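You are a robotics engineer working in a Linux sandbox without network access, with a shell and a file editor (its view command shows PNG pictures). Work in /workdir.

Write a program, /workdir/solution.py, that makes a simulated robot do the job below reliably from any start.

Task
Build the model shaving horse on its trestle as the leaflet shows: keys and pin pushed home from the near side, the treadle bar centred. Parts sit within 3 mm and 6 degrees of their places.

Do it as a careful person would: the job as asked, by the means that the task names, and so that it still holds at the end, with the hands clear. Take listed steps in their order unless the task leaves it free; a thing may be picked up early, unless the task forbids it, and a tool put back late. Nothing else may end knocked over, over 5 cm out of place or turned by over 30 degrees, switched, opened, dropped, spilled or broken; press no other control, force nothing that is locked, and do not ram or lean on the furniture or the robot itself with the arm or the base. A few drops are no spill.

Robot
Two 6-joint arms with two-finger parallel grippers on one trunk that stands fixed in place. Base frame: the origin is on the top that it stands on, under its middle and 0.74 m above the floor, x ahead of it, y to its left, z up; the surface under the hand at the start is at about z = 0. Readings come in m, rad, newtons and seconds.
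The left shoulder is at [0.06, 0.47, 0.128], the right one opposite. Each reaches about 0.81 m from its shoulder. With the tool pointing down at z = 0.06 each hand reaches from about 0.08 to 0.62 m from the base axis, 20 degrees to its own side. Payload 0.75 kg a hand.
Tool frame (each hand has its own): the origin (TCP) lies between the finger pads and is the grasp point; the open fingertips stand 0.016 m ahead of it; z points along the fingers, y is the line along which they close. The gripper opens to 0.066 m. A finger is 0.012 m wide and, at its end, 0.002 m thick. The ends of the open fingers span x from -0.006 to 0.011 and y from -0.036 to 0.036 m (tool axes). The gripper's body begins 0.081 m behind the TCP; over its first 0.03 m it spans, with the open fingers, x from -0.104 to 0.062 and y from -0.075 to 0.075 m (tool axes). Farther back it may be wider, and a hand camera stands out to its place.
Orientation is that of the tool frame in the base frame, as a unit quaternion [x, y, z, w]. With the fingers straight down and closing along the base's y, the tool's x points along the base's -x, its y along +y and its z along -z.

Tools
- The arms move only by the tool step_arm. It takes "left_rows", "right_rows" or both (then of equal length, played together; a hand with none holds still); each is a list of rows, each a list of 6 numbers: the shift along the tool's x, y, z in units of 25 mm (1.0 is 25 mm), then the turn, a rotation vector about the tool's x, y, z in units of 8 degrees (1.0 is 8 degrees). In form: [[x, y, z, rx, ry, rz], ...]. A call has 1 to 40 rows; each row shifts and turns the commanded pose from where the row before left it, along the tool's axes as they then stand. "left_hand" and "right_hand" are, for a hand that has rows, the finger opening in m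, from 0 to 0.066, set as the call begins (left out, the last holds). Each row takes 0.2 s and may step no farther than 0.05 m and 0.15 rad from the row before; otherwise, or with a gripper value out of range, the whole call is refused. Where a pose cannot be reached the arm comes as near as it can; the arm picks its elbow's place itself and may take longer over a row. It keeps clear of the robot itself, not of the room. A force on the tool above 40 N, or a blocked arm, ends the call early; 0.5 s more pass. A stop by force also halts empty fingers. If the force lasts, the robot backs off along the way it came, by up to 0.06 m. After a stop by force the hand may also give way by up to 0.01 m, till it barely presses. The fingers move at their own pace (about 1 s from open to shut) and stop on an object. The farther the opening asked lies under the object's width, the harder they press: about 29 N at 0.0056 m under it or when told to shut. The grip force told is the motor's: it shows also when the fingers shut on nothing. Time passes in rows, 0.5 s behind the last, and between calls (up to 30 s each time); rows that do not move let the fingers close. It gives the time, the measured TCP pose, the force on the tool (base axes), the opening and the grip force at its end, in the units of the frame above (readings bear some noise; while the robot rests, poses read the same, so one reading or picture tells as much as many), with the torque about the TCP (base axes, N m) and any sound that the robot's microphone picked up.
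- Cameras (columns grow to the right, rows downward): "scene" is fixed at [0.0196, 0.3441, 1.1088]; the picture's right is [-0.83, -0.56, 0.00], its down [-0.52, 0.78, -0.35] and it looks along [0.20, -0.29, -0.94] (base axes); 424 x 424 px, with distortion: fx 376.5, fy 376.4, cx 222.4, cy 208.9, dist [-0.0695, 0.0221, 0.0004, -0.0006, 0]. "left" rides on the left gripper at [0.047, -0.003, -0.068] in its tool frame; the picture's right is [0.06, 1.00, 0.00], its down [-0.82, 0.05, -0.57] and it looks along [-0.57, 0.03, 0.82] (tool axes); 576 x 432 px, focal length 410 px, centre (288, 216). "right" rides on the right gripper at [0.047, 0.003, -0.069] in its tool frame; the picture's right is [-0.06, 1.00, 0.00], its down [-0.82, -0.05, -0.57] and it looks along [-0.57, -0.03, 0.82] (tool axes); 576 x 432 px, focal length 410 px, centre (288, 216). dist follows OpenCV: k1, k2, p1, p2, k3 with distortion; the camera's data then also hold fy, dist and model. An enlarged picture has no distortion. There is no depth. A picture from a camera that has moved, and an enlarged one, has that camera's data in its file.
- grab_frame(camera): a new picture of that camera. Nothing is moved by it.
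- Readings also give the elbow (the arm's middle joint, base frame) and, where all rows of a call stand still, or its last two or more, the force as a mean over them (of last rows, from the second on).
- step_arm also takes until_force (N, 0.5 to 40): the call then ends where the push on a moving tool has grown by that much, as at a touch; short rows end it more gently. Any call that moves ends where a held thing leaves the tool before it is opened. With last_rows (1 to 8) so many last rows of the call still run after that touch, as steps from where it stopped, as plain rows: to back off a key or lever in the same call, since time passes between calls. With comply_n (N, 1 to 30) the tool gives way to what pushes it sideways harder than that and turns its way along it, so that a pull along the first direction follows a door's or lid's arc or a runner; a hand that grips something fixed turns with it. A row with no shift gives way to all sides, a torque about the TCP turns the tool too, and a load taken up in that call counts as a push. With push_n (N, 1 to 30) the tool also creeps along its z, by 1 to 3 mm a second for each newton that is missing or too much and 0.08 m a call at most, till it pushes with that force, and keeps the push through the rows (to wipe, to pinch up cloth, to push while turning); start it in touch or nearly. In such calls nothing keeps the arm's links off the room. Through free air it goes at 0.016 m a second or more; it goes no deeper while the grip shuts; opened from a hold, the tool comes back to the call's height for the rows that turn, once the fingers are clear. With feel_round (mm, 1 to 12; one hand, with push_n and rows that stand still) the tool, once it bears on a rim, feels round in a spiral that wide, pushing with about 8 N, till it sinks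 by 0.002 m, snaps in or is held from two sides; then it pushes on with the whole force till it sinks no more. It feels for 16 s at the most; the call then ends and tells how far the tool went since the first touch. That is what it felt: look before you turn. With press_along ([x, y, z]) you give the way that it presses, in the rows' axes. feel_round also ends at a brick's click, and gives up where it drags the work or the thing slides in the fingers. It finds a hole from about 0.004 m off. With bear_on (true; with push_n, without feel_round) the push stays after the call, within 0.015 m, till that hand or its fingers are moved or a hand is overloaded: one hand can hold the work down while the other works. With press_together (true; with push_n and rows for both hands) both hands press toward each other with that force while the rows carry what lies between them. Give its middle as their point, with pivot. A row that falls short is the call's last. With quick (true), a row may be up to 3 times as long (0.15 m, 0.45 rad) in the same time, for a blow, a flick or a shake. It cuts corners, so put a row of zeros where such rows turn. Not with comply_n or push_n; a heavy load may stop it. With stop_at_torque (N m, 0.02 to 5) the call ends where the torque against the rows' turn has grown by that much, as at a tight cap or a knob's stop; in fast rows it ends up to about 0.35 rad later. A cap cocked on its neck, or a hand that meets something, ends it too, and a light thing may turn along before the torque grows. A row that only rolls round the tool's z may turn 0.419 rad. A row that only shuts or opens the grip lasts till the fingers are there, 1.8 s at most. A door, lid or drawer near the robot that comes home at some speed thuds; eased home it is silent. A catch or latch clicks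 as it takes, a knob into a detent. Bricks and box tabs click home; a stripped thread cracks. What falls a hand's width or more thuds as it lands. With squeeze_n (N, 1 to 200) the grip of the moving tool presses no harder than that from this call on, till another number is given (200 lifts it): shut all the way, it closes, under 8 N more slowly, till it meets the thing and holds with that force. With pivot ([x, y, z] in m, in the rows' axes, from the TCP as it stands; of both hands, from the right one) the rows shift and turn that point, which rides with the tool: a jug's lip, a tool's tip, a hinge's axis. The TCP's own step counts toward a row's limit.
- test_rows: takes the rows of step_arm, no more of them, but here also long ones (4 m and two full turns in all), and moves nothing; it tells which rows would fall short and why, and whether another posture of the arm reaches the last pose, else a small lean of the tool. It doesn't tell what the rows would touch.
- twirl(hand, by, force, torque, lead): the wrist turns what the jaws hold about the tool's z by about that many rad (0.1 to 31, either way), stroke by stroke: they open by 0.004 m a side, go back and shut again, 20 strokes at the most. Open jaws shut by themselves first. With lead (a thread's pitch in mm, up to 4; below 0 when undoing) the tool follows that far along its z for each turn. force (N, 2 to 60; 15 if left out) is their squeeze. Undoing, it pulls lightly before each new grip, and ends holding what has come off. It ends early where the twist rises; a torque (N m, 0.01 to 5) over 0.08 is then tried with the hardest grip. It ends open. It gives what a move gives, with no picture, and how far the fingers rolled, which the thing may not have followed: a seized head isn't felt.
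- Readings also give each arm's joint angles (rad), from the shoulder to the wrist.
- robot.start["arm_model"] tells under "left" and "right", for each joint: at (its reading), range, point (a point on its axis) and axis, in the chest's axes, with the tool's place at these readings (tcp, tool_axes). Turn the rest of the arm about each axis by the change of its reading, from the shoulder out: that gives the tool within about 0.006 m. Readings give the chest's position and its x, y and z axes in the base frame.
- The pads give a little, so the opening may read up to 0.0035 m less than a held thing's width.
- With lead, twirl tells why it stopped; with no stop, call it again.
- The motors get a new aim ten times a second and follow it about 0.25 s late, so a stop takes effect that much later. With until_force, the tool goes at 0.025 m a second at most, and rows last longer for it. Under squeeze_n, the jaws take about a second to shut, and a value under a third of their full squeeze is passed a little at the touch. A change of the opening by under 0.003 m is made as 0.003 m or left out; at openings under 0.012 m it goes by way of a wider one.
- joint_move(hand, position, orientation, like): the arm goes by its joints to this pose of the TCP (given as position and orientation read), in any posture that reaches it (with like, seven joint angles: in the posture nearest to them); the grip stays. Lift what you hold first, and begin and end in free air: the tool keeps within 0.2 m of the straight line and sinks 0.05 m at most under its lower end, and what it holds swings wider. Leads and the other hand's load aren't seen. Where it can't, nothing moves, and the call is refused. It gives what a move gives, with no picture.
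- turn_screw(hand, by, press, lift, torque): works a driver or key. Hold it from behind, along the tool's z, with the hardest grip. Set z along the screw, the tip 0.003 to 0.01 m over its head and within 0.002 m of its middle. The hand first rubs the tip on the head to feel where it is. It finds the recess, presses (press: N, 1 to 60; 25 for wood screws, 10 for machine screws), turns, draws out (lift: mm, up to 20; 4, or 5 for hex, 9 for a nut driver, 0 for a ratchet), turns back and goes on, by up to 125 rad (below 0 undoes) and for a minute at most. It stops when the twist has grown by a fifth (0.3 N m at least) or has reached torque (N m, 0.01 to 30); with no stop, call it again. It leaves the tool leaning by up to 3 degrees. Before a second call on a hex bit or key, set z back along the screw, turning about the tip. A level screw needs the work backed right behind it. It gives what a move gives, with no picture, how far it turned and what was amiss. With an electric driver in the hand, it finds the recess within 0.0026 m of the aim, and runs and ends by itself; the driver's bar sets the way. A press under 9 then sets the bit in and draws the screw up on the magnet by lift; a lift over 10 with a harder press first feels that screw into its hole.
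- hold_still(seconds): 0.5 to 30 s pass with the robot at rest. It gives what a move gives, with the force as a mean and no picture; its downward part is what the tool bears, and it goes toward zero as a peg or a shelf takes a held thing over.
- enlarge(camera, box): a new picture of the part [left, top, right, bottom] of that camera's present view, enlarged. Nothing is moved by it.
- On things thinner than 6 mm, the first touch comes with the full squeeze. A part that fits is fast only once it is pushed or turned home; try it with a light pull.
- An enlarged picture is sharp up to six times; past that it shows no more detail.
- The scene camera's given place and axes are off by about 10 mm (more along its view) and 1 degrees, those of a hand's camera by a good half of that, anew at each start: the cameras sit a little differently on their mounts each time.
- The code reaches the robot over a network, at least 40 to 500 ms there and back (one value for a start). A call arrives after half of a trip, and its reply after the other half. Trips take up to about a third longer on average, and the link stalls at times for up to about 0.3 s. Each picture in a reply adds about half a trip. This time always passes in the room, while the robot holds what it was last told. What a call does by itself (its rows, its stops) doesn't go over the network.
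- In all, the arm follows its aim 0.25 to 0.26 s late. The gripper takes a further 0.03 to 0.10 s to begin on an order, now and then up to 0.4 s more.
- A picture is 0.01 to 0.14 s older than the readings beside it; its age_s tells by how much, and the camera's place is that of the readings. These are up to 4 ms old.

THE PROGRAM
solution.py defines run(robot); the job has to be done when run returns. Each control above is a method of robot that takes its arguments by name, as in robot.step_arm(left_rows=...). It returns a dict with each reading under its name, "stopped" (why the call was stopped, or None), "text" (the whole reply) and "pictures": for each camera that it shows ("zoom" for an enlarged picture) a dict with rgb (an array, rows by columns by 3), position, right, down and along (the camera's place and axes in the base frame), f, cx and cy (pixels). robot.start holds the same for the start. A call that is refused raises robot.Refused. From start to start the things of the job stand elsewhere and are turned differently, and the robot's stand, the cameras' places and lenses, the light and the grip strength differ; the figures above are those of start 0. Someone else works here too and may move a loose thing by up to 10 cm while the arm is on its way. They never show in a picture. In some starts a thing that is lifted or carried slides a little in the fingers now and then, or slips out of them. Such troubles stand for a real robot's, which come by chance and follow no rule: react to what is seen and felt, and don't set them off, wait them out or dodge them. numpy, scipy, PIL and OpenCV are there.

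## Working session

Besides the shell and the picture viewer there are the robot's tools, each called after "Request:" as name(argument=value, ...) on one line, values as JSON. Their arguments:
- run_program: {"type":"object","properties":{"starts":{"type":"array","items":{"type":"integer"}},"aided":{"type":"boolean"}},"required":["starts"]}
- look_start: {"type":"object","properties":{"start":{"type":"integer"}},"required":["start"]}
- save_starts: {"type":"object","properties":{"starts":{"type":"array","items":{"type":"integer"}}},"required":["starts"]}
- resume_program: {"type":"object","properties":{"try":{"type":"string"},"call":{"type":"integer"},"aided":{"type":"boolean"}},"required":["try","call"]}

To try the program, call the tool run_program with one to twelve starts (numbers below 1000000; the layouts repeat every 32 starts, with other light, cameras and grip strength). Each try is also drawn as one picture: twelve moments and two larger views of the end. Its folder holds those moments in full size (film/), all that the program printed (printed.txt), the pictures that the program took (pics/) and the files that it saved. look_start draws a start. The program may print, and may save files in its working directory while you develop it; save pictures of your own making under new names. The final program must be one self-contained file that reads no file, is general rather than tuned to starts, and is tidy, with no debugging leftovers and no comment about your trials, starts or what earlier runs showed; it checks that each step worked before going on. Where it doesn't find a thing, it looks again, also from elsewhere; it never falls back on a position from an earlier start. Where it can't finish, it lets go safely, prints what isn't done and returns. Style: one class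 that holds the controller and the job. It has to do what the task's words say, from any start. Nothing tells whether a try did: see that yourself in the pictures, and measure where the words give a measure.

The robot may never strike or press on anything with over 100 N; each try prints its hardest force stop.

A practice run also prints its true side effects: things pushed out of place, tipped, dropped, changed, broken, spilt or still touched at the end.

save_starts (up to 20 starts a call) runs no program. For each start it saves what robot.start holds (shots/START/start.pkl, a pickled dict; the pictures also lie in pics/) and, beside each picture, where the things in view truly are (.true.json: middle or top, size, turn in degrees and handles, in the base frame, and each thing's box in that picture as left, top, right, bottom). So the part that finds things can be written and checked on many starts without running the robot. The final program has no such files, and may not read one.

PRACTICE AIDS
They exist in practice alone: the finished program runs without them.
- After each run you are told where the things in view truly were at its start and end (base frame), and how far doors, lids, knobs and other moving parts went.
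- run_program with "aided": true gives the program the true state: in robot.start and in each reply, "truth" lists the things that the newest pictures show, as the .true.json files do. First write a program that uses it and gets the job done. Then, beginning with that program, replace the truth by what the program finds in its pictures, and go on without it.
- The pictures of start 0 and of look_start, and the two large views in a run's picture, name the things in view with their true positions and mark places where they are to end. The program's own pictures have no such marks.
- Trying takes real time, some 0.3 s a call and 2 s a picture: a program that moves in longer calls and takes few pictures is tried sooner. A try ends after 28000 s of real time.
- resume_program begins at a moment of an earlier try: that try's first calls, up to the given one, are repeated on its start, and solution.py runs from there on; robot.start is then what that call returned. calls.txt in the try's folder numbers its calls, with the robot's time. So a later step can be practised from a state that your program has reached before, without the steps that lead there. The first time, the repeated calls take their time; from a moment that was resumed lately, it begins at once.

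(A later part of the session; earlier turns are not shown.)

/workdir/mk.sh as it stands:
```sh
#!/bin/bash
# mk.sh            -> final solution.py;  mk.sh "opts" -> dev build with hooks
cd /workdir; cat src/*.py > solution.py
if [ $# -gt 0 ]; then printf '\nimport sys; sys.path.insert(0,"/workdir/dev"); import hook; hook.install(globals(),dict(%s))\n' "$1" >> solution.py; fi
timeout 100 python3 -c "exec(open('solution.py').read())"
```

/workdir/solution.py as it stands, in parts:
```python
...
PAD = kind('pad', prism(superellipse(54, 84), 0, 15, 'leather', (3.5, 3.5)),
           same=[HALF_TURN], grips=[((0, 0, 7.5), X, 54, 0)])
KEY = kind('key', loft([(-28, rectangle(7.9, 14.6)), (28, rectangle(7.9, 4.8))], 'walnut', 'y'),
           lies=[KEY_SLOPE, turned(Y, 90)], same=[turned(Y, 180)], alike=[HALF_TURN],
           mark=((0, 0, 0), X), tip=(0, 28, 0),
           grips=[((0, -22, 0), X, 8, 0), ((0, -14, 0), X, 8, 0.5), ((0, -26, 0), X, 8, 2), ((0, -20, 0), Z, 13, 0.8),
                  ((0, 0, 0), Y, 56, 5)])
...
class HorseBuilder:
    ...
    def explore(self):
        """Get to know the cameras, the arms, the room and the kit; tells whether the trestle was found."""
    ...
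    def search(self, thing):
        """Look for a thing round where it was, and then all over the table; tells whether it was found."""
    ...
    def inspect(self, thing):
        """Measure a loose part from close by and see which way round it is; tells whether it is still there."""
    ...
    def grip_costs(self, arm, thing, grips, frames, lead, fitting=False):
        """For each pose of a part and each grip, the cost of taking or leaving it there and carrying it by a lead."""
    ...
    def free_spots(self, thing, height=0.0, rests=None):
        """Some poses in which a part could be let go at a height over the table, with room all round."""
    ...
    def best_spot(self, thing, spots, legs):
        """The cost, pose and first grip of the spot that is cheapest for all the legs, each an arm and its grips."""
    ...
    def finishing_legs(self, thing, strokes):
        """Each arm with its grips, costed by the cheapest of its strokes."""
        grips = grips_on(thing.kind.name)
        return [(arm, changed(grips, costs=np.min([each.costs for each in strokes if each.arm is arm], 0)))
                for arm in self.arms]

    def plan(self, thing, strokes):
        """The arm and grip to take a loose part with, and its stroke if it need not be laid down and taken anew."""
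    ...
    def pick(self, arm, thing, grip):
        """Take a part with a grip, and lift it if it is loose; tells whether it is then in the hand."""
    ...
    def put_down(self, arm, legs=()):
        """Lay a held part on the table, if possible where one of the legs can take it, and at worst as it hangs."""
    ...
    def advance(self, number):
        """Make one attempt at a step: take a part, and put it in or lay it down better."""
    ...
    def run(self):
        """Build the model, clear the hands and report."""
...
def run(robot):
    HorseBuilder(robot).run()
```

```bash
cd /workdir && W=170 ./lg 044_start241 1290 1400 'check|progress|depth|pinch|END' | head -40; W=170 ./lg 044_start244 1200 1300 'check|progress|depth|pinch|END' | head -40; cat src/i_measure.py | sed -n '/def find_depth/,/def look_on/p' | head -80
```

```text
1295 find_depth #206 sh 0.80 [115. 249.] depth 0.9 
1295 depth 0.9 off [-0. -0.2 0.] ang [0.1 0. 0.] ERR [0.1 -0.8 0.2] 
1295 check pad:built@[34. -15.5 12.2] depth 0.9 
1300 find_depth #207 sh 0.23 [22.] depth 9.2 
1300 depth 9.2 off [-0.1 -0. -0.1] ang [0.3 1.7 0.9] ERR [-0.5 0.6 -0.9] 
1300 check key:started@[37.8 12.7 16.2] depth 9.2 (7s)
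1303 find_depth #208 sh 0.62 [55.] depth 2.0 
1303 depth 2.0 off [0.5 0. 0.1] ang [0.1 0.9 -0.2] ERR [0.1 0.5 -0.4] 
1303 check key:started@[37.6 6.7 16.2] depth 2.0 
1306 find_depth #209 sh 0.57 [31.] depth 1.4 
1306 depth 1.4 off [0.1 -0. 0.1] ang [0.3 0. -0.7] ERR [0.3 -0.7 0.1] 
1306 check pin:built@[36.2 0.9 14.6] depth 1.4 
1309 find_depth #210 sh 0.83 [66.] depth 2.3 
1309 depth 2.3 off [0.1 0. 0.1] ang [-0.4 -0. 0.3] ERR [-0.5 -0.4 -1.1] 
1309 check treadle bar:started@[36.5 0.9 4.3] depth 2.3 
1312 find_depth #211 sh 0.30 [25.] depth 0.8 
1312 depth 0.8 off [0.6 0. -0.1] ang [0.3 0.3 -0.5] ERR [-0.3 -0.5 -0.6] 
1312 check key:built@[36.7 0.7 19.3] depth 0.8 
1315 find_depth #212 sh 0.53 [133.] depth 0.9 
1315 depth 0.9 off [-0.1 -0.4 0.] ang [0.1 -0.1 0.1] ERR [0. -1. 0.2] 
1315 check pad:built@[34. -15.4 12.2] depth 0.9 
1316 === checkpoint 1316 key
1316 > pinch key:started@[37.8 12.7 16.2]
1319 find_depth #213 sh 0.84 [59.] depth 9.1 
1323 find_depth #214 sh 0.85 [75.] depth 9.1 
1332 find_depth #215 sh 0.85 [55.] depth 0.6 
1332 depth 0.6 off [0.2 -0. 0.3] ang [0.4 0.2 -0.4] ERR [-0.5 1.1 -1.6] 
1332 check key:built@[38.6 12.6 16.1] depth 0.6 
1332 < pinch (14s)
1333 === checkpoint 1333 key
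1333 > pinch key:started@[37.6 6.7 16.2]
1336 find_depth #216 sh 0.78 [55.] depth 3.2 
1342 find_depth #217 sh 0.86 [73.] depth 3.0 
1351 find_depth #218 sh 0.86 [59.] depth 0.4 
1351 depth 0.4 off [-0.9 0. -0.] ang [0.2 0.5 1.4] ERR [-1.4 -0.1 -0.9] 
1351 check key:built@[37.7 6.7 16.1] depth 0.4 
1351 < pinch (15s)
1352 === checkpoint 1352 treadle bar
1357 find_depth #219 sh 0.76 [51.] depth 2.5 
1361 find_depth #220 sh 0.48 [42.] depth 5.8 
1201 depth 0.1 off [0.4 -0.3 0.] ang [0. 0.2 -0.] ERR [0.5 0.7 -0.6] 
1204 depth 0.1 off [0.3 -0.2 0.] ang [0.1 0.2 -0.] ERR [0.3 0.8 -0.6] 
1204 depth 0.1 off [0.3 -0.2 0.] ang [0.1 0.2 -0.] ERR [0.3 0.8 -0.6] 
1210 find_depth #195 sh 0.87 [173. 199.] depth 0.2 
1210 depth 0.2 off [0.2 0.1 0.] ang [0.1 0.1 0.1] ERR [0.2 1. -0.5] 
1210 check pad:built@[27.1 -15.7 12.1] depth 0.2 
1215 find_depth #196 sh 0.87 [69.] depth 7.1 
1215 depth 7.1 off [-0.8 -0. -1.4] ang [-0.5 1.1 0.8] ERR [-0.3 -1.7 -3.] 
1215 check key:started@[26.7 12.9 16.1] depth 7.1 (7s)
1218 find_depth #197 sh 0.83 [68.] depth 2.0 
1218 depth 2.0 off [0.7 0. -0.3] ang [-0.4 0.1 -0.5] ERR [0.7 0.1 -0.7] 
1218 check key:started@[27.1 6.8 16.1] depth 2.0 
1221 find_depth #198 sh 0.37 [19.] depth 0.9 
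1221 depth 0.9 off [0.1 -0. 0.] ang [0.4 0. -0.9] ERR [0.4 -0.6 -0.3] 
1221 check pin:built@[26.7 0.8 14.6] depth 0.9 
1224 find_depth #199 sh 0.77 [78.] depth 2.9 
1224 depth 2.9 off [-0.1 -0. -0.5] ang [-0.3 -0. 0.3] ERR [1.1 -0.2 -0.7] 
1224 check treadle bar:started@[27.5 0.8 4.3] depth 2.9 
1228 find_depth #200 sh 0.69 [57.] depth 0.6 
1228 depth 0.6 off [0.8 0. -0.9] ang [-1. -0.6 -1.] ERR [0.6 -0.5 -1.1] 
1228 check key:built@[27.2 0.8 19.3] depth 0.6 
1233 find_depth #201 sh 0.81 [202.] depth 0.6 
1233 depth 0.6 off [0.4 -0.1 0.] ang [0. 0.1 -0.2] ERR [0.4 0.9 -0.1] 
1233 check pad:built@[27.1 -15.7 12.1] depth 0.6 
1234 === checkpoint 1234 key
1234 > pinch key:started@[26.7 12.9 16.1]
1239 find_depth #202 sh 0.80 [55.] depth 7.3 
1245 find_depth #203 sh 0.77 [67.] depth 7.3 
1252 find_depth #204 sh 0.87 [55.] depth -0.3 
1252 depth -0.3 off [-0.6 -0. 0.2] ang [-0.2 0. 0.8] ERR [-1.3 -1.8 -1.6] 
1252 check key:built@[27.3 12.9 16.1] depth -0.3 
1252 < pinch (15s)
1253 === checkpoint 1253 key
1253 > pinch key:started@[27.1 6.8 16.1]
1256 find_depth #205 sh 0.79 [61.] depth 2.1 
1260 find_depth #206 sh 0.80 [69.] depth 2.8 
1269 find_depth #207 sh 0.78 [58.] depth -0.0 
1269 depth -0.0 off [-0.3 -0. -0.4] ang [-1.1 0.1 0.5] ERR [-1.3 -1. -0.8] 
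1269 check key:built@[27.3 6.9 16.1] depth -0.0 
1269 < pinch (13s)
    def find_depth(self, thing, views):
        """Slide a part along its hole, to where views show it; tells whether they do."""
        step, model, others, results = thing.stroke.step, thing.kind.model, self.solids([thing]), []
        play = np.maximum(2 * step.play, np.r_[step.way ** 2 * 5 * MM, 0, 0, 0])
        hole = place(self.on_way(thing.stroke, 0), model.middle)
        if sum(len(visible_edges(view, model, thing.frame, others).points) for view in views) < 25:
            return False
        for depth in [thing.depth, *np.arange(0, step.borne + 10 * MM, 14 * MM)]:
            loose = freedom(hole, play[:3], play[3:], self.parts[step.on].frame[:3, :3])
            views = [changed(view, freedoms=[lens_freedom(view, 0.2 * MM, 0.05 * DEG)]) for view in views]
            result = best_fit(views, [body(model, self.on_way(thing.stroke, depth, 0.0), loose)], others, count=2)
            result.depth = self.depth_of(thing.stroke, result.frames[0])
            result.merit -= min(abs(result.depth - thing.depth) / (4 * MM), 3) + 9 * (result.depth < -6 * MM)
            results.append(result)
        best = max(results, key=lambda each: each.merit)
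        if best.share < 0.45 or best.hits.sum() < 10:
            return False
        thing.frame, thing.depth = best.frames[0], best.depth
        return True

    def both_views(self, arm, focus):
        """The view from the hand at work, and a close one from the hand that looks on."""
        return [self.look(arm), self.look(self.other(arm), focus, WINDOW)]

    def measure_load(self, arm, post, twice):
        """Measure a held part, if wished or needed from both of the onlooker's stands; tells whether that worked."""
        onlooker, arm.doubt = self.other(arm), max(arm.doubt, 0.7 * twice)
        views = self.both_views(arm, post.focus)
        if not twice and self.measure(arm.load, views):
            return True
        post.stands.reverse()
        if self.travel(onlooker, post.stands[0]):
            views.append(self.look(onlooker, post.focus, WINDOW))
        return any(self.measure(arm.load, chosen) for chosen in (views, views[::2], views[:2]) if len(chosen) > 1)

    def examine(self, thing):
        """Measure a part in its hole from where it is seen well; tells whether it is there."""
        middle, out = place(thing.frame, thing.kind.model.middle), self.way_out(thing.stroke.step, 1)
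        middle = middle + out * max(0.0, 20 * MM * (thing.kind is PIN))
        first = self.arms[(int(middle[1] < 0) + thing.failures) % 2]
        dip = (20 if thing.kind is BAR else 75 if thing.kind is KEY else 50) * DEG
        for arm, swings in ((first, (1.0, -1.0)), (self.other(first), (1.0, -1.0)), (first, (0.0,))):
            if arm is not first:
                self.find_trestle()
            self.park(self.other(arm))
            side = yaw_of(self.trestle.frame) + np.pi / 2 - self.heading(arm, middle)
            if (self.watch(arm, middle, dip, 0.24, np.add(swings, side), subject=thing)
                    and self.measure(thing, [self.look(arm, middle, thing.kind.model.radius + 35 * MM)])):
                return True
        return False

    def insight(self, view, thing, frame, focus):
        """How much a view tells of a part's pose against what is built, as information on a twist at the focus."""
        scene = [(thing.kind.model, frame), *[(each.kind.model, each.frame) for each in self.built]]
        others, sums = self.solids([thing, *self.built]), np.zeros((2, 6, 6)) + np.eye(6) / (5 * MM) ** 2
        for k, (model, frame) in enumerate(scene):
            edges = visible_edges(view, model, frame, [*scene[:k], *scene[k + 1:], *others], 12)
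            rows = np.einsum('ni,nij->nj', edges.across, pixel_rates(view, edges.points, freedom(focus, 1, 20)))
            sums[min(k, 1)] += rows.T @ (rows * (edges.weight * edges.say)[:, None]) / 2
        sight = focus - view.frame[:3, 3]
        cross = skew(unit(sight))
        bias = block_diag(np.outer(sight, sight) * 0.015 ** 2, -cross @ cross * (0.35 * MM) ** 2)
        return inverse(inverse(sums).sum(0) + bias + np.eye(6) * (0.1 * MM) ** 2)

    def look_on(self, worker, thing, focus, poses):
```

```bash
cd /workdir && cat > dev/mains.py <<'E'
import os,numpy as np
def main(e,P,S):
    G=S.G; B=G['HorseBuilder']; n=int(os.getcwd().split('start')[-1]); STEPS=G['LEAFLET_STEPS']; PAD,KEY=G['PAD'],G['KEY']
    if n==255:
        fs=B.first_strokes
        def first_strokes(s,t,st):
            r=fs(s,t,st)
            if st is STEPS[9]:
                for x in r: x.costs=np.where(G['grips_on']('key').widths<0.01,np.inf,x.costs)
            return r
        B.first_strokes=first_strokes
    if n in (261,268):
        e.explore(); pad=[t for t in e.things if t.kind is PAD][0]; done=[]
        def carry_out(s,arm): P('WOULD INSERT'); done.append(1); s.put_down(arm)
        B.carry_out=carry_out
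        for k in range(3):
            strokes=e.first_strokes(pad,STEPS[11]); P('### FLIP')
            for _ in range(3):
                if pad.state=='lost': e.search(pad)
                e.inspect(pad); pad.frame=pad.frame@PAD.alike[1]; plan=e.plan(pad,strokes)
                if e.pick(plan.arm,pad,plan.grip): e.put_down(plan.arm,e.finishing_legs(pad,strokes))
                if pad.state=='lost': break
            P('### RECOVER'); done.clear(); pad.relays=pad.failures=0
            for _ in range(6):
                e.advance(12); P('up',pad.frame is not None and pad.frame[2,2])
                if done: break
        return
    if n in (257,258):
        e.explore(); g=G['grips_on']('key')
        legs=[(a,G['changed'](g,costs=np.where(g.widths>0.01,g.costs,np.inf))) for a in e.arms]
        for key in [t for t in e.things if t.kind is KEY and t.frame is not None]:
            P('### TOPPLE')
            for _ in range(3):
                if key.state=='lost': e.search(key)
                e.inspect(key); P('lies',key.frame[2,:3])
                if abs(key.frame[2,0])>0.9: break
                key.depth=np.inf; spots=e.free_spots(key); ps=[]
                for a in e.arms:
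                    t=e.grip_costs(a,key,g,key.frame[None],G['LIFT'])[0]
                    for leg in legs: ps.append((*e.best_spot(key,spots,[(a,G['changed'](g,costs=t+g.costs)),leg]),a))
                c,_,grip,a=min(ps,key=lambda p:p[0]); P('cost',c)
                if e.pick(a,key,grip): e.put_down(a,legs)
        return
    e.run()
E
./mk.sh "tmax=3600,fails=9,main=__import__('mains').main" && tail -2 solution.py; rm -f /tmp/stop /tmp/kill
```

```text
import sys; sys.path.insert(0,"/workdir/dev"); import hook; hook.install(globals(),dict(tmax=3600,fails=9,main=__import__('mains').main))
```

Request:
run_program(starts=[410655,255,249,250,261,268,257,258], aided=true)

```text
start 410655: the program ran to its end; ended at 5970 s after 2475 calls; force stops 8, the hardest at 48 N; side effects: sh pin is still touched; picture: runs/047_start410655/film.png
truly, at the start (base frame, m): model trestle middle [0.421, 0.037, 0.064], turned 79.0 degrees; cherry riser middle [0.219, 0.333, 0.045], turned 49.0 degrees; cherry riser middle [0.573, 0.27, 0.045], turned 39.0 degrees; slotted bridge middle [0.328, 0.41, 0.01], turned -82.0 degrees; maple lever middle [0.439, 0.304, 0.105], turned -83.0 degrees; walnut horse head middle [0.397, -0.26, 0.011], turned -159.0 degrees; brass pivot pin middle [0.197, -0.106, 0.016], turned -88.0 degrees; walnut treadle bar middle [0.202, -0.148, 0.016], turned -88.0 degrees; tapered walnut key middle [0.203, -0.19, 0.017], turned -88.0 degrees; tapered walnut key middle [0.334, -0.397, 0.005], turned 126.0 degrees; tapered walnut key middle [0.452, -0.467, 0.005], turned 61.0 degrees; cherry seat board middle [0.438, -0.356, 0.007], turned -89.0 degrees; green leather seat pad middle [0.261, 0.039, 0.008], turned 8.0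 degrees; pin rest middle [0.203, -0.19, 0.007], turned -88.0 degrees; slotted block middle [0.432, 0.364, 0.012], turned -83.0 degrees; leaflet middle [0.647, -0.175, 0.133], turned -90.0 degrees
truly, at the end (base frame, m): model trestle middle [0.329, 0.28, 0.064], turned 67.0 degrees; cherry riser middle [0.118, 0.35, 0.015], turned 37.0 degrees; cherry riser middle [0.27, 0.139, 0.137], turned 67.0 degrees; slotted bridge middle [0.303, 0.218, 0.14], turned 67.0 degrees; maple lever middle [0.317, 0.251, 0.116], turned 67.0 degrees; walnut horse head middle [0.397, -0.26, 0.011], turned -159.0 degrees; brass pivot pin middle [0.378, 0.227, 0.146], turned 67.0 degrees; walnut treadle bar middle [0.202, -0.148, 0.016], turned -88.0 degrees; tapered walnut key middle [0.204, -0.19, 0.017], turned -88.0 degrees; tapered walnut key middle [0.293, 0.196, 0.157], turned 67.0 degrees; tapered walnut key middle [0.275, 0.139, 0.163], turned 68.0 degrees; cherry seat board middle [0.438, -0.356, 0.007], turned -89.0 degrees; green leather seat pad middle [0.163, 0.045, 0.008], turned 48.0 degrees; leaflet middle [0.647, -0.175, 0.133], turned -90.0 degrees; slotted block middle [0.464, 0.548, 0.012], turned -105.0 degrees; pin rest middle [0.204, -0.19, 0.007], turned -88.0 degrees
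truly, parts that move: tan card box inner wall turns from 90 (shut) to 0 (open) degrees: -0 at the start, -0 to -0 on the way, -0 at the end; tan card box left front ear turns from 90 (shut) to 0 (open) degrees: -0 at the start, -0 to -0 on the way, -0 at the end; tan card box wall top turns from 90 (shut) to 0 (open) degrees: -0 at the start, -0 to -0 on the way, -0 at the end; tan card box front wall turns from 90 (shut) to 0 (open) degrees: -0 at the start, -0 to -0 on the way, -0 at the end; tan card box right front ear turns from 90 (shut) to 0 (open) degrees: -0 at the start, -0 to -0 on the way, -0 at the end

start 255: the program ran to its end; ended at 3237 s after 1415 calls; force stops 0; side effects: none; picture: runs/047_start255/film.png
truly, at the start (base frame, m): model trestle middle [0.421, 0.037, 0.064], turned 79.0 degrees; cherry riser middle [0.219, 0.333, 0.045], turned 49.0 degrees; cherry riser middle [0.573, 0.27, 0.045], turned 39.0 degrees; slotted bridge middle [0.328, 0.41, 0.01], turned -82.0 degrees; maple lever middle [0.439, 0.304, 0.105], turned -83.0 degrees; walnut horse head middle [0.397, -0.26, 0.011], turned -159.0 degrees; brass pivot pin middle [0.197, -0.106, 0.016], turned -88.0 degrees; walnut treadle bar middle [0.202, -0.148, 0.016], turned -88.0 degrees; tapered walnut key middle [0.203, -0.19, 0.017], turned -88.0 degrees; tapered walnut key middle [0.334, -0.397, 0.005], turned 126.0 degrees; tapered walnut key middle [0.452, -0.467, 0.005], turned 61.0 degrees; cherry seat board middle [0.438, -0.356, 0.007], turned -89.0 degrees; green leather seat pad middle [0.261, 0.039, 0.008], turned 8.0 degrees; pin rest middle [0.203, -0.19, 0.007], turned -88.0 degrees; slotted block middle [0.432, 0.364, 0.012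], turned -83.0 degrees; leaflet middle [0.647, -0.175, 0.133], turned -90.0 degrees
truly, at the end (base frame, m): model trestle middle [0.421, 0.037, 0.064], turned 79.0 degrees; cherry riser middle [0.402, -0.055, 0.136], turned 78.0 degrees; cherry riser middle [0.39, -0.114, 0.138], turned 78.0 degrees; slotted bridge middle [0.407, -0.03, 0.147], turned 78.0 degrees; maple lever middle [0.414, 0.004, 0.116], turned 79.0 degrees; walnut horse head middle [0.417, 0.017, 0.178], turned 79.0 degrees; walnut treadle bar middle [0.413, 0.003, 0.044], turned -101.0 degrees; tapered walnut key middle [0.402, -0.054, 0.162], turned 78.0 degrees; tapered walnut key middle [0.414, 0.004, 0.194], turned -104.0 degrees; tapered walnut key middle [0.389, -0.113, 0.164], turned 78.0 degrees; cherry seat board middle [0.447, 0.165, 0.114], turned 79.0 degrees; green leather seat pad middle [0.447, 0.164, 0.129], turned 78.0 degrees; slotted block middle [0.431, 0.364, 0.012], turned -84.0 degrees; pin rest middle [0.203, -0.19, 0.007], turned -88.0 degrees; paint carton middle [0.319, -0.655, 0.01], turned -86.0 degrees; leaflet middle [0.647, -0.175, 0.133], turned -90.0 degrees
truly, parts that move: tan card box left front ear turns from 90 (shut) to 0 (open) degrees: -0 at the start, -0 to -0 on the way, -0 at the end; tan card box inner wall turns from 90 (shut) to 0 (open) degrees: -0 at the start, -0 to -0 on the way, -0 at the end; tan card box wall top turns from 90 (shut) to 0 (open) degrees: -0 at the start, -0 to -0 on the way, -0 at the end
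The shaving horse is built.

start 249: the program ran to its end; ended at 3325 s after 1375 calls; force stops 0; side effects: none; picture: runs/047_start249/film.png
truly, at the start (base frame, m): model trestle middle [0.288, 0.026, 0.064], turned 105.0 degrees; cherry riser middle [0.272, 0.353, 0.025], turned 1.0 degrees; cherry riser middle [0.097, 0.049, 0.045], turned 141.0 degrees; slotted bridge middle [0.234, 0.424, 0.01], turned -86.0 degrees; maple lever middle [0.343, 0.298, 0.105], turned -101.0 degrees; walnut horse head middle [0.083, -0.111, 0.011], turned 104.0 degrees; brass pivot pin middle [0.229, -0.221, 0.016], turned -90.0 degrees; walnut treadle bar middle [0.232, -0.263, 0.016], turned -90.0 degrees; tapered walnut key middle [0.397, -0.345, 0.005], turned 135.0 degrees; cherry seat board middle [0.018, -0.32, 0.007], turned 82.0 degrees; green leather seat pad middle [0.089, 0.305, 0.008], turned 72.0 degrees; leaflet middle [0.541, -0.208, 0.133], turned -89.0 degrees; slotted block middle [0.354, 0.357, 0.012], turned -101.0 degrees; pin rest middle [0.232, -0.305, 0.007], turned -90.0 degrees
truly, at the end (base frame, m): model trestle middle [0.288, 0.026, 0.064], turned 105.0 degrees; cherry riser middle [0.311, -0.065, 0.136], turned 104.0 degrees; cherry riser middle [0.326, -0.123, 0.137], turned 104.0 degrees; slotted bridge middle [0.305, -0.041, 0.147], turned 104.0 degrees; maple lever middle [0.296, -0.006, 0.116], turned 105.0 degrees; walnut horse head middle [0.293, 0.005, 0.178], turned 105.0 degrees; walnut treadle bar middle [0.296, -0.005, 0.044], turned 104.0 degrees; tapered walnut key middle [0.312, -0.065, 0.162], turned 105.0 degrees; tapered walnut key middle [0.296, -0.008, 0.194], turned 104.0 degrees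; tapered walnut key middle [0.325, -0.123, 0.163], turned 104.0 degrees; cherry seat board middle [0.255, 0.152, 0.114], turned 105.0 degrees; green leather seat pad middle [0.255, 0.152, 0.129], turned 105.0 degrees; slotted block middle [0.354, 0.357, 0.012], turned -101.0 degrees; pin rest middle [0.232, -0.305, 0.007], turned -90.0 degrees; leaflet middle [0.541, -0.208, 0.133], turned -89.0 degrees
truly, parts that move: tan card box left front ear turns from 90 (shut) to 0 (open) degrees: -0 at the start, -0 to -0 on the way, -0 at the end; tan card box inner wall turns from 90 (shut) to 0 (open) degrees: -0 at the start, -0 to -0 on the way, -0 at the end; tan card box wall top turns from 90 (shut) to 0 (open) degrees: -0 at the start, -0 to -0 on the way, -0 at the end; tan card box front wall turns from 90 (shut) to 0 (open) degrees: -0 at the start, -0 to -0 on the way, -0 at the end
The shaving horse is built.

start 250: the program ran to its end; ended at 2823 s after 1217 calls; force stops 0; side effects: none; picture: runs/047_start250/film.png
truly, at the start (base frame, m): model trestle middle [0.363, -0.01, 0.064], turned 81.0 degrees; cherry riser middle [0.547, 0.36, 0.045], turned 154.0 degrees; cherry riser middle [0.139, 0.14, 0.045], turned 164.0 degrees; slotted bridge middle [0.221, 0.36, 0.01], turned -98.0 degrees; maple lever middle [0.388, 0.31, 0.105], turned -90.0 degrees; walnut horse head middle [0.133, -0.128, 0.011], turned -20.0 degrees; brass pivot pin middle [0.294, -0.263, 0.016], turned -93.0 degrees; walnut treadle bar middle [0.295, -0.305, 0.016], turned -93.0 degrees; tapered walnut key middle [0.384, -0.29, 0.005], turned 160.0 degrees; tapered walnut key middle [0.434, -0.372, 0.005], turned 84.0 degrees; tapered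 walnut key middle [0.409, -0.434, 0.005], turned -56.0 degrees; cherry seat board middle [0.292, -0.53, 0.007], turned -132.0 degrees; green leather seat pad middle [0.187, -0.019, 0.008], turned -8.0 degrees; pin rest middle [0.293, -0.347, 0.007], turned -93.0 degrees; leaflet middle [0.58, -0.267, 0.133], turned -89.0 degrees; slotted block middle [0.389, 0.37, 0.012], turned -90.0 degrees
truly, at the end (base frame, m): model trestle middle [0.363, -0.01, 0.064], turned 81.0 degrees; cherry riser middle [0.347, -0.103, 0.136], turned 81.0 degrees; cherry riser middle [0.338, -0.162, 0.137], turned 81.0 degrees; slotted bridge middle [0.351, -0.078, 0.147], turned 81.0 degrees; maple lever middle [0.357, -0.044, 0.116], turned 81.0 degrees; brass pivot pin middle [0.361, -0.044, 0.146], turned 81.0 degrees; walnut treadle bar middle [0.355, -0.045, 0.044], turned 81.0 degrees; tapered walnut key middle [0.346, -0.103, 0.162], turned 80.0 degrees; tapered walnut key middle [0.337, -0.162, 0.163], turned 81.0 degrees; cherry seat board middle [0.384, 0.118, 0.114], turned -99.0 degrees; green leather seat pad middle [0.384, 0.118, 0.129], turned 80.0 degrees; slotted block middle [0.388, 0.37, 0.012], turned -90.0 degrees; pin rest middle [0.293, -0.347, 0.007], turned -93.0 degrees; leaflet middle [0.58, -0.267, 0.133], turned -89.0 degrees
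truly, parts that move: tan card box inner wall turns from 90 (shut) to 0 (open) degrees: -0 at the start, -0 to -0 on the way, -0 at the end; tan card box left front ear turns from 90 (shut) to 0 (open) degrees: -0 at the start, -0 to -0 on the way, -0 at the end
The shaving horse is built.

start 261: the program ran to its end; ended at 1024 s after 412 calls; force stops 0; side effects: none; picture: runs/047_start261/film.png
truly, at the start (base frame, m): model trestle middle [0.317, -0.015, 0.064], turned -90.0 degrees; cherry riser middle [0.549, 0.055, 0.045], turned -26.0 degrees; cherry riser middle [0.497, 0.246, 0.045], turned 174.0 degrees; slotted bridge middle [0.287, 0.33, 0.01], turned -90.0 degrees; maple lever middle [0.362, 0.304, 0.105], turned -93.0 degrees; walnut horse head middle [0.164, -0.207, 0.011], turned 74.0 degrees; brass pivot pin middle [0.279, -0.271, 0.016], turned -90.0 degrees; walnut treadle bar middle [0.282, -0.313, 0.016], turned -90.0 degrees; tapered walnut key middle [0.409, -0.307, 0.005], turned 78.0 degrees; tapered walnut key middle [0.207, -0.421, 0.005], turned 177.0 degrees; cherry seat board middle [0.419, -0.441, 0.007], turned 23.0 degrees; green leather seat pad middle [0.069, 0.192, 0.008], turned -84.0 degrees; pin rest middle [0.282, -0.355, 0.007], turned -90.0 degrees; leaflet middle [0.585, -0.201, 0.133], turned -90.0 degrees; slotted block middle [0.365, 0.364, 0.012], turned -93.0 degrees
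truly, at the end (base frame, m): model trestle middle [0.317, -0.015, 0.064], turned -90.0 degrees; cherry riser middle [0.549, 0.055, 0.045], turned -26.0 degrees; cherry riser middle [0.497, 0.246, 0.045], turned 174.0 degrees; slotted bridge middle [0.287, 0.33, 0.01], turned -90.0 degrees; maple lever middle [0.362, 0.304, 0.105], turned -93.0 degrees; walnut horse head middle [0.164, -0.207, 0.011], turned 74.0 degrees; brass pivot pin middle [0.279, -0.271, 0.016], turned -90.0 degrees; walnut treadle bar middle [0.282, -0.313, 0.016], turned -90.0 degrees; tapered walnut key middle [0.126, -0.301, 0.005], turned 113.0 degrees; tapered walnut key middle [0.409, -0.307, 0.005], turned 78.0 degrees; tapered walnut key middle [0.207, -0.421, 0.005], turned 177.0 degrees; cherry seat board middle [0.419, -0.441, 0.007], turned 23.0 degrees; green leather seat pad middle [0.526, -0.493, 0.008], turned -150.0 degrees; pin rest middle [0.282, -0.355, 0.007], turned -90.0 degrees; leaflet middle [0.585, -0.201, 0.133], turned -90.0 degrees; slotted block middle [0.365, 0.364, 0.012], turned -93.0 degrees
truly, parts that move: tan card box inner wall turns from 90 (shut) to 0 (open) degrees: -0 at the start, -0 to -0 on the way, -0 at the end

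start 268: the program ran to its end; ended at 1009 s after 433 calls; force stops 0; side effects: none; picture: runs/047_start268/film.png
truly, at the start (base frame, m): model trestle middle [0.361, 0.032, 0.064], turned -90.0 degrees; cherry riser middle [0.479, 0.159, 0.045], turned 62.0 degrees; cherry riser middle [0.655, 0.317, 0.045], turned 99.0 degrees; slotted bridge middle [0.314, 0.373, 0.01], turned -91.0 degrees; maple lever middle [0.429, 0.308, 0.105], turned -105.0 degrees; walnut horse head middle [0.212, -0.092, 0.011], turned 89.0 degrees; brass pivot pin middle [0.349, -0.217, 0.016], turned -86.0 degrees; walnut treadle bar middle [0.355, -0.258, 0.016], turned -86.0 degrees; tapered walnut key middle [0.274, -0.321, 0.005], turned 116.0 degrees; tapered walnut key middle [0.361, -0.342, 0.017], turned -86.0 degrees; tapered walnut key middle [0.135, -0.358, 0.005], turned 70.0 degrees; cherry seat board middle [0.484, -0.434, 0.007], turned 2.0 degrees; green leather seat pad middle [0.14, 0.289, 0.008], turned 134.0 degrees; pin rest middle [0.358, -0.3, 0.007], turned -86.0 degrees; leaflet middle [0.616, -0.116, 0.133], turned -89.0 degrees; slotted block middle [0.445, 0.366, 0.012], turned -105.0 degrees
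truly, at the end (base frame, m): model trestle middle [0.361, 0.032, 0.064], turned -90.0 degrees; cherry riser middle [0.479, 0.159, 0.045], turned 62.0 degrees; cherry riser middle [0.655, 0.317, 0.045], turned 99.0 degrees; slotted bridge middle [0.314, 0.373, 0.01], turned -91.0 degrees; maple lever middle [0.429, 0.308, 0.105], turned -105.0 degrees; walnut horse head middle [0.212, -0.092, 0.011], turned 89.0 degrees; brass pivot pin middle [0.349, -0.217, 0.016], turned -86.0 degrees; walnut treadle bar middle [0.355, -0.258, 0.016], turned -86.0 degrees; tapered walnut key middle [0.274, -0.321, 0.005], turned 116.0 degrees; tapered walnut key middle [0.361, -0.342, 0.017], turned -86.0 degrees; tapered walnut key middle [0.135, -0.358, 0.005], turned 70.0 degrees; cherry seat board middle [0.484, -0.434, 0.007], turned 2.0 degrees; green leather seat pad middle [0.46, -0.323, 0.008], turned -27.0 degrees; pin rest middle [0.358, -0.3, 0.007], turned -86.0 degrees; leaflet middle [0.616, -0.116, 0.133], turned -89.0 degrees; slotted block middle [0.445, 0.366, 0.012], turned -105.0 degrees
truly, parts that move: tan card box inner wall turns from 90 (shut) to 0 (open) degrees: -0 at the start, -0 to -0 on the way, -0 at the end; tan card box wall top turns from 90 (shut) to 0 (open) degrees: -0 at the start, -0 to -0 on the way, -0 at the end; tan card box left front ear turns from 90 (shut) to 0 (open) degrees: -0 at the start, -0 to -0 on the way, -0 at the end

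start 257: the program ran to its end; ended at 262 s after 100 calls; force stops 0; side effects: none; picture: runs/047_start257/film.png
truly, at the start (base frame, m): model trestle middle [0.353, 0.033, 0.064], turned -94.0 degrees; cherry riser middle [0.583, 0.316, 0.045], turned 92.0 degrees; cherry riser middle [0.625, 0.398, 0.045], turned 83.0 degrees; slotted bridge middle [0.283, 0.464, 0.01], turned -90.0 degrees; maple lever middle [0.391, 0.346, 0.105], turned -84.0 degrees; walnut horse head middle [0.459, -0.24, 0.011], turned -1.0 degrees; brass pivot pin middle [0.338, -0.22, 0.016], turned -92.0 degrees; walnut treadle bar middle [0.34, -0.263, 0.016], turned -92.0 degrees; tapered walnut key middle [0.227, -0.292, 0.005], turned 68.0 degrees; tapered walnut key middle [0.441, -0.473, 0.005], turned 116.0 degrees; tapered walnut key middle [0.149, -0.342, 0.005], turned 118.0 degrees; cherry seat board middle [0.453, -0.393, 0.007], turned -177.0 degrees; green leather seat pad middle [0.095, 0.291, 0.008], turned -31.0 degrees; slotted block middle [0.384, 0.406, 0.012], turned -84.0 degrees; pin rest middle [0.338, -0.304, 0.007], turned -92.0 degrees; leaflet middle [0.634, -0.104, 0.133], turned -86.0 degrees
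truly, at the end (base frame, m): model trestle middle [0.353, 0.033, 0.064], turned -94.0 degrees; cherry riser middle [0.583, 0.316, 0.045], turned 92.0 degrees; cherry riser middle [0.625, 0.398, 0.045], turned 83.0 degrees; slotted bridge middle [0.283, 0.464, 0.01], turned -90.0 degrees; maple lever middle [0.391, 0.346, 0.105], turned -84.0 degrees; walnut horse head middle [0.459, -0.24, 0.011], turned -1.0 degrees; brass pivot pin middle [0.338, -0.22, 0.016], turned -92.0 degrees; walnut treadle bar middle [0.34, -0.263, 0.016], turned -92.0 degrees; tapered walnut key middle [0.227, -0.292, 0.005], turned 68.0 degrees; tapered walnut key middle [0.441, -0.473, 0.005], turned 116.0 degrees; tapered walnut key middle [0.149, -0.342, 0.005], turned 118.0 degrees; cherry seat board middle [0.453, -0.393, 0.007], turned -177.0 degrees; green leather seat pad middle [0.095, 0.291, 0.008], turned -31.0 degrees; tan card box inner wall middle [0.127, -0.612, 0.002], turned to -0.0 degrees (shut 90.0, open 0.0); pin rest middle [0.338, -0.304, 0.007], turned -92.0 degrees; tan card box front wall middle [0.127, -0.667, 0.002], turned to -0.0 degrees (shut 90.0, open 0.0)
truly, parts that move: tan card box inner wall turns from 90 (shut) to 0 (open) degrees: -0 at the start, -0 to -0 on the way, -0 at the end; tan card box front wall turns from 90 (shut) to 0 (open) degrees: -0 at the start, -0 to -0 on the way, -0 at the end
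CRASH

start 258: the program ran to its end; ended at 249 s after 99 calls; force stops 0; side effects: none; picture: runs/047_start258/film.png
truly, at the start (base frame, m): model trestle middle [0.367, 0.035, 0.064], turned -90.0 degrees; cherry riser middle [0.551, 0.147, 0.045], turned -36.0 degrees; cherry riser middle [0.403, 0.314, 0.045], turned 166.0 degrees; slotted bridge middle [0.285, 0.381, 0.01], turned -62.0 degrees; walnut horse head middle [0.46, -0.232, 0.011], turned -105.0 degrees; brass pivot pin middle [0.344, -0.215, 0.016], turned -89.0 degrees; walnut treadle bar middle [0.347, -0.257, 0.016], turned -89.0 degrees; tapered walnut key middle [0.156, -0.291, 0.005], turned -89.0 degrees; tapered walnut key middle [0.438, -0.419, 0.005], turned -27.0 degrees; tapered walnut key middle [0.267, -0.422, 0.005], turned 145.0 degrees; cherry seat board middle [0.44, -0.337, 0.007], turned 100.0 degrees; green leather seat pad middle [0.182, 0.106, 0.008], turned -140.0 degrees; pin rest middle [0.348, -0.299, 0.007], turned -89.0 degrees; leaflet middle [0.635, -0.128, 0.133], turned -90.0 degrees; slotted block middle [0.473, 0.379, 0.012], turned -81.0 degrees
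truly, at the end (base frame, m): model trestle middle [0.367, 0.035, 0.064], turned -90.0 degrees; cherry riser middle [0.551, 0.147, 0.045], turned -36.0 degrees; cherry riser middle [0.403, 0.314, 0.045], turned 166.0 degrees; slotted bridge middle [0.285, 0.381, 0.01], turned -62.0 degrees; maple lever middle [0.482, 0.32, 0.105], turned -81.0 degrees; walnut horse head middle [0.46, -0.232, 0.011], turned -105.0 degrees; brass pivot pin middle [0.344, -0.215, 0.016], turned -89.0 degrees; walnut treadle bar middle [0.347, -0.257, 0.016], turned -89.0 degrees; tapered walnut key middle [0.156, -0.291, 0.005], turned -89.0 degrees; tapered walnut key middle [0.438, -0.419, 0.005], turned -27.0 degrees; tapered walnut key middle [0.267, -0.422, 0.005], turned 145.0 degrees; cherry seat board middle [0.44, -0.337, 0.007], turned 100.0 degrees; green leather seat pad middle [0.182, 0.106, 0.008], turned -140.0 degrees; pin rest middle [0.348, -0.299, 0.007], turned -89.0 degrees; paint carton middle [0.319, -0.655, 0.01], turned -86.0 degrees; slotted block middle [0.473, 0.379, 0.012], turned -81.0 degrees
truly, parts that move: tan card box inner wall turns from 90 (shut) to 0 (open) degrees: -0 at the start, -0 to -0 on the way, -0 at the end
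CRASH
```

```bash
cd /workdir && cp dev/solution_045.py solution.py; tail -12 runs/047_start257/log.txt | cut -c1-200; grep -nE 'checkpoint|STOP|REFUSED' runs/047_start410655/log.txt | cut -c1-150 | head -60
```

```text
  File "/workdir/dev/mains.py", line 42, in main
    if e.pick(a,key,grip): e.put_down(a,legs)
       ~~~~~~^^^^^^^^^^^^
  File "/workdir/dev/hook.py", line 78, in g
    try: r=f(self,*a,**k)
           ~^^^^^^^^^^^^^
  File "solution.py", line 2094, in pick
    tool, arm.width, arm.planned = grip.tools[0], grip.widths[0], grip.tools[0]
                                   ^^^^^^^^^^
AttributeError: 'NoneType' object has no attribute 'tools'

[100 360s] END
20:[97 354s]  === checkpoint 97 riser
48:[137 467s]  === checkpoint 137 riser
106:[217 574s]  === checkpoint 217 riser
160:[293 674s]  === checkpoint 293 bridge
176:[318 698s]  STOP stopped in row 6 (left hand): the held thing left the tool; the commanded pose is now the measured one
178:[320 699s]  === checkpoint 320 bridge
216:[381 788s]  === checkpoint 381 bridge
253:[435 868s]   STOP stopped in row 4 (left hand): the force on the tool passed its limit at 40 N (the readings are from after the stop); the command
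255:[437 875s]   STOP stopped in row 4 (left hand): the force on the tool passed its limit at 40 N (the readings are from after the stop); the command
257:[439 881s]   STOP stopped in row 4 (left hand): the force on the tool passed its limit at 40 N (the readings are from after the stop); the command
259:[441 891s]   STOP stopped in row 21 (left hand): the force on the tool passed its limit at 40 N (the readings are from after the stop); the comman
261:[443 899s]   STOP stopped in row 14 (left hand): the force on the tool passed its limit at 43 N (the readings are from after the stop); the comman
264:[448 914s]   STOP stopped in row 3 (left hand): the force on the tool passed its limit at 48 N (the readings are from after the stop); the command
266:[449 916s]   STOP stopped in row 10 (left hand): the force on the tool passed its limit at 46 N (the readings are from after the stop); the comman
273:[462 931s]  === checkpoint 462 bridge
291:[581 1049s]  === checkpoint 581 bridge
307:[693 1155s]   STOP stopped in row 7 (left hand): the force on the tool passed its limit at 47 N (the readings are from after the stop); the comman
311:[702 1163s]  === checkpoint 702 bridge
325:[811 1266s]  === checkpoint 811 bridge
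343:[882 1325s]  === checkpoint 882 bridge
362:[1006 1444s]  === checkpoint 1006 bridge
511:[1299 1864s]  === checkpoint 1299 bridge
531:[1325 1957s]  === checkpoint 1325 bridge
583:[1389 2044s]  === checkpoint 1389 key
611:[1423 2112s]  === checkpoint 1423 key
673:[1518 2261s]  === checkpoint 1518 key
690:[1541 2283s]  === checkpoint 1541 key
716:[1573 2343s]  === checkpoint 1573 key
765:[1639 2444s]  === checkpoint 1639 key
779:[1657 2465s]  === checkpoint 1657 lever
790:[1661 2471s]  === checkpoint 1661 lever
800:[1864 2696s]  === checkpoint 1864 lever
821:[1980 2830s]  === checkpoint 1980 lever
958:[2186 3153s]  === checkpoint 2186 lever
1031:[2260 3281s]  === checkpoint 2260 lever
1102:[2335 3401s]  === checkpoint 2335 lever
1141:[2379 3467s]  === checkpoint 2379 pin
1165:[2413 3511s]  === checkpoint 2413 pin
```

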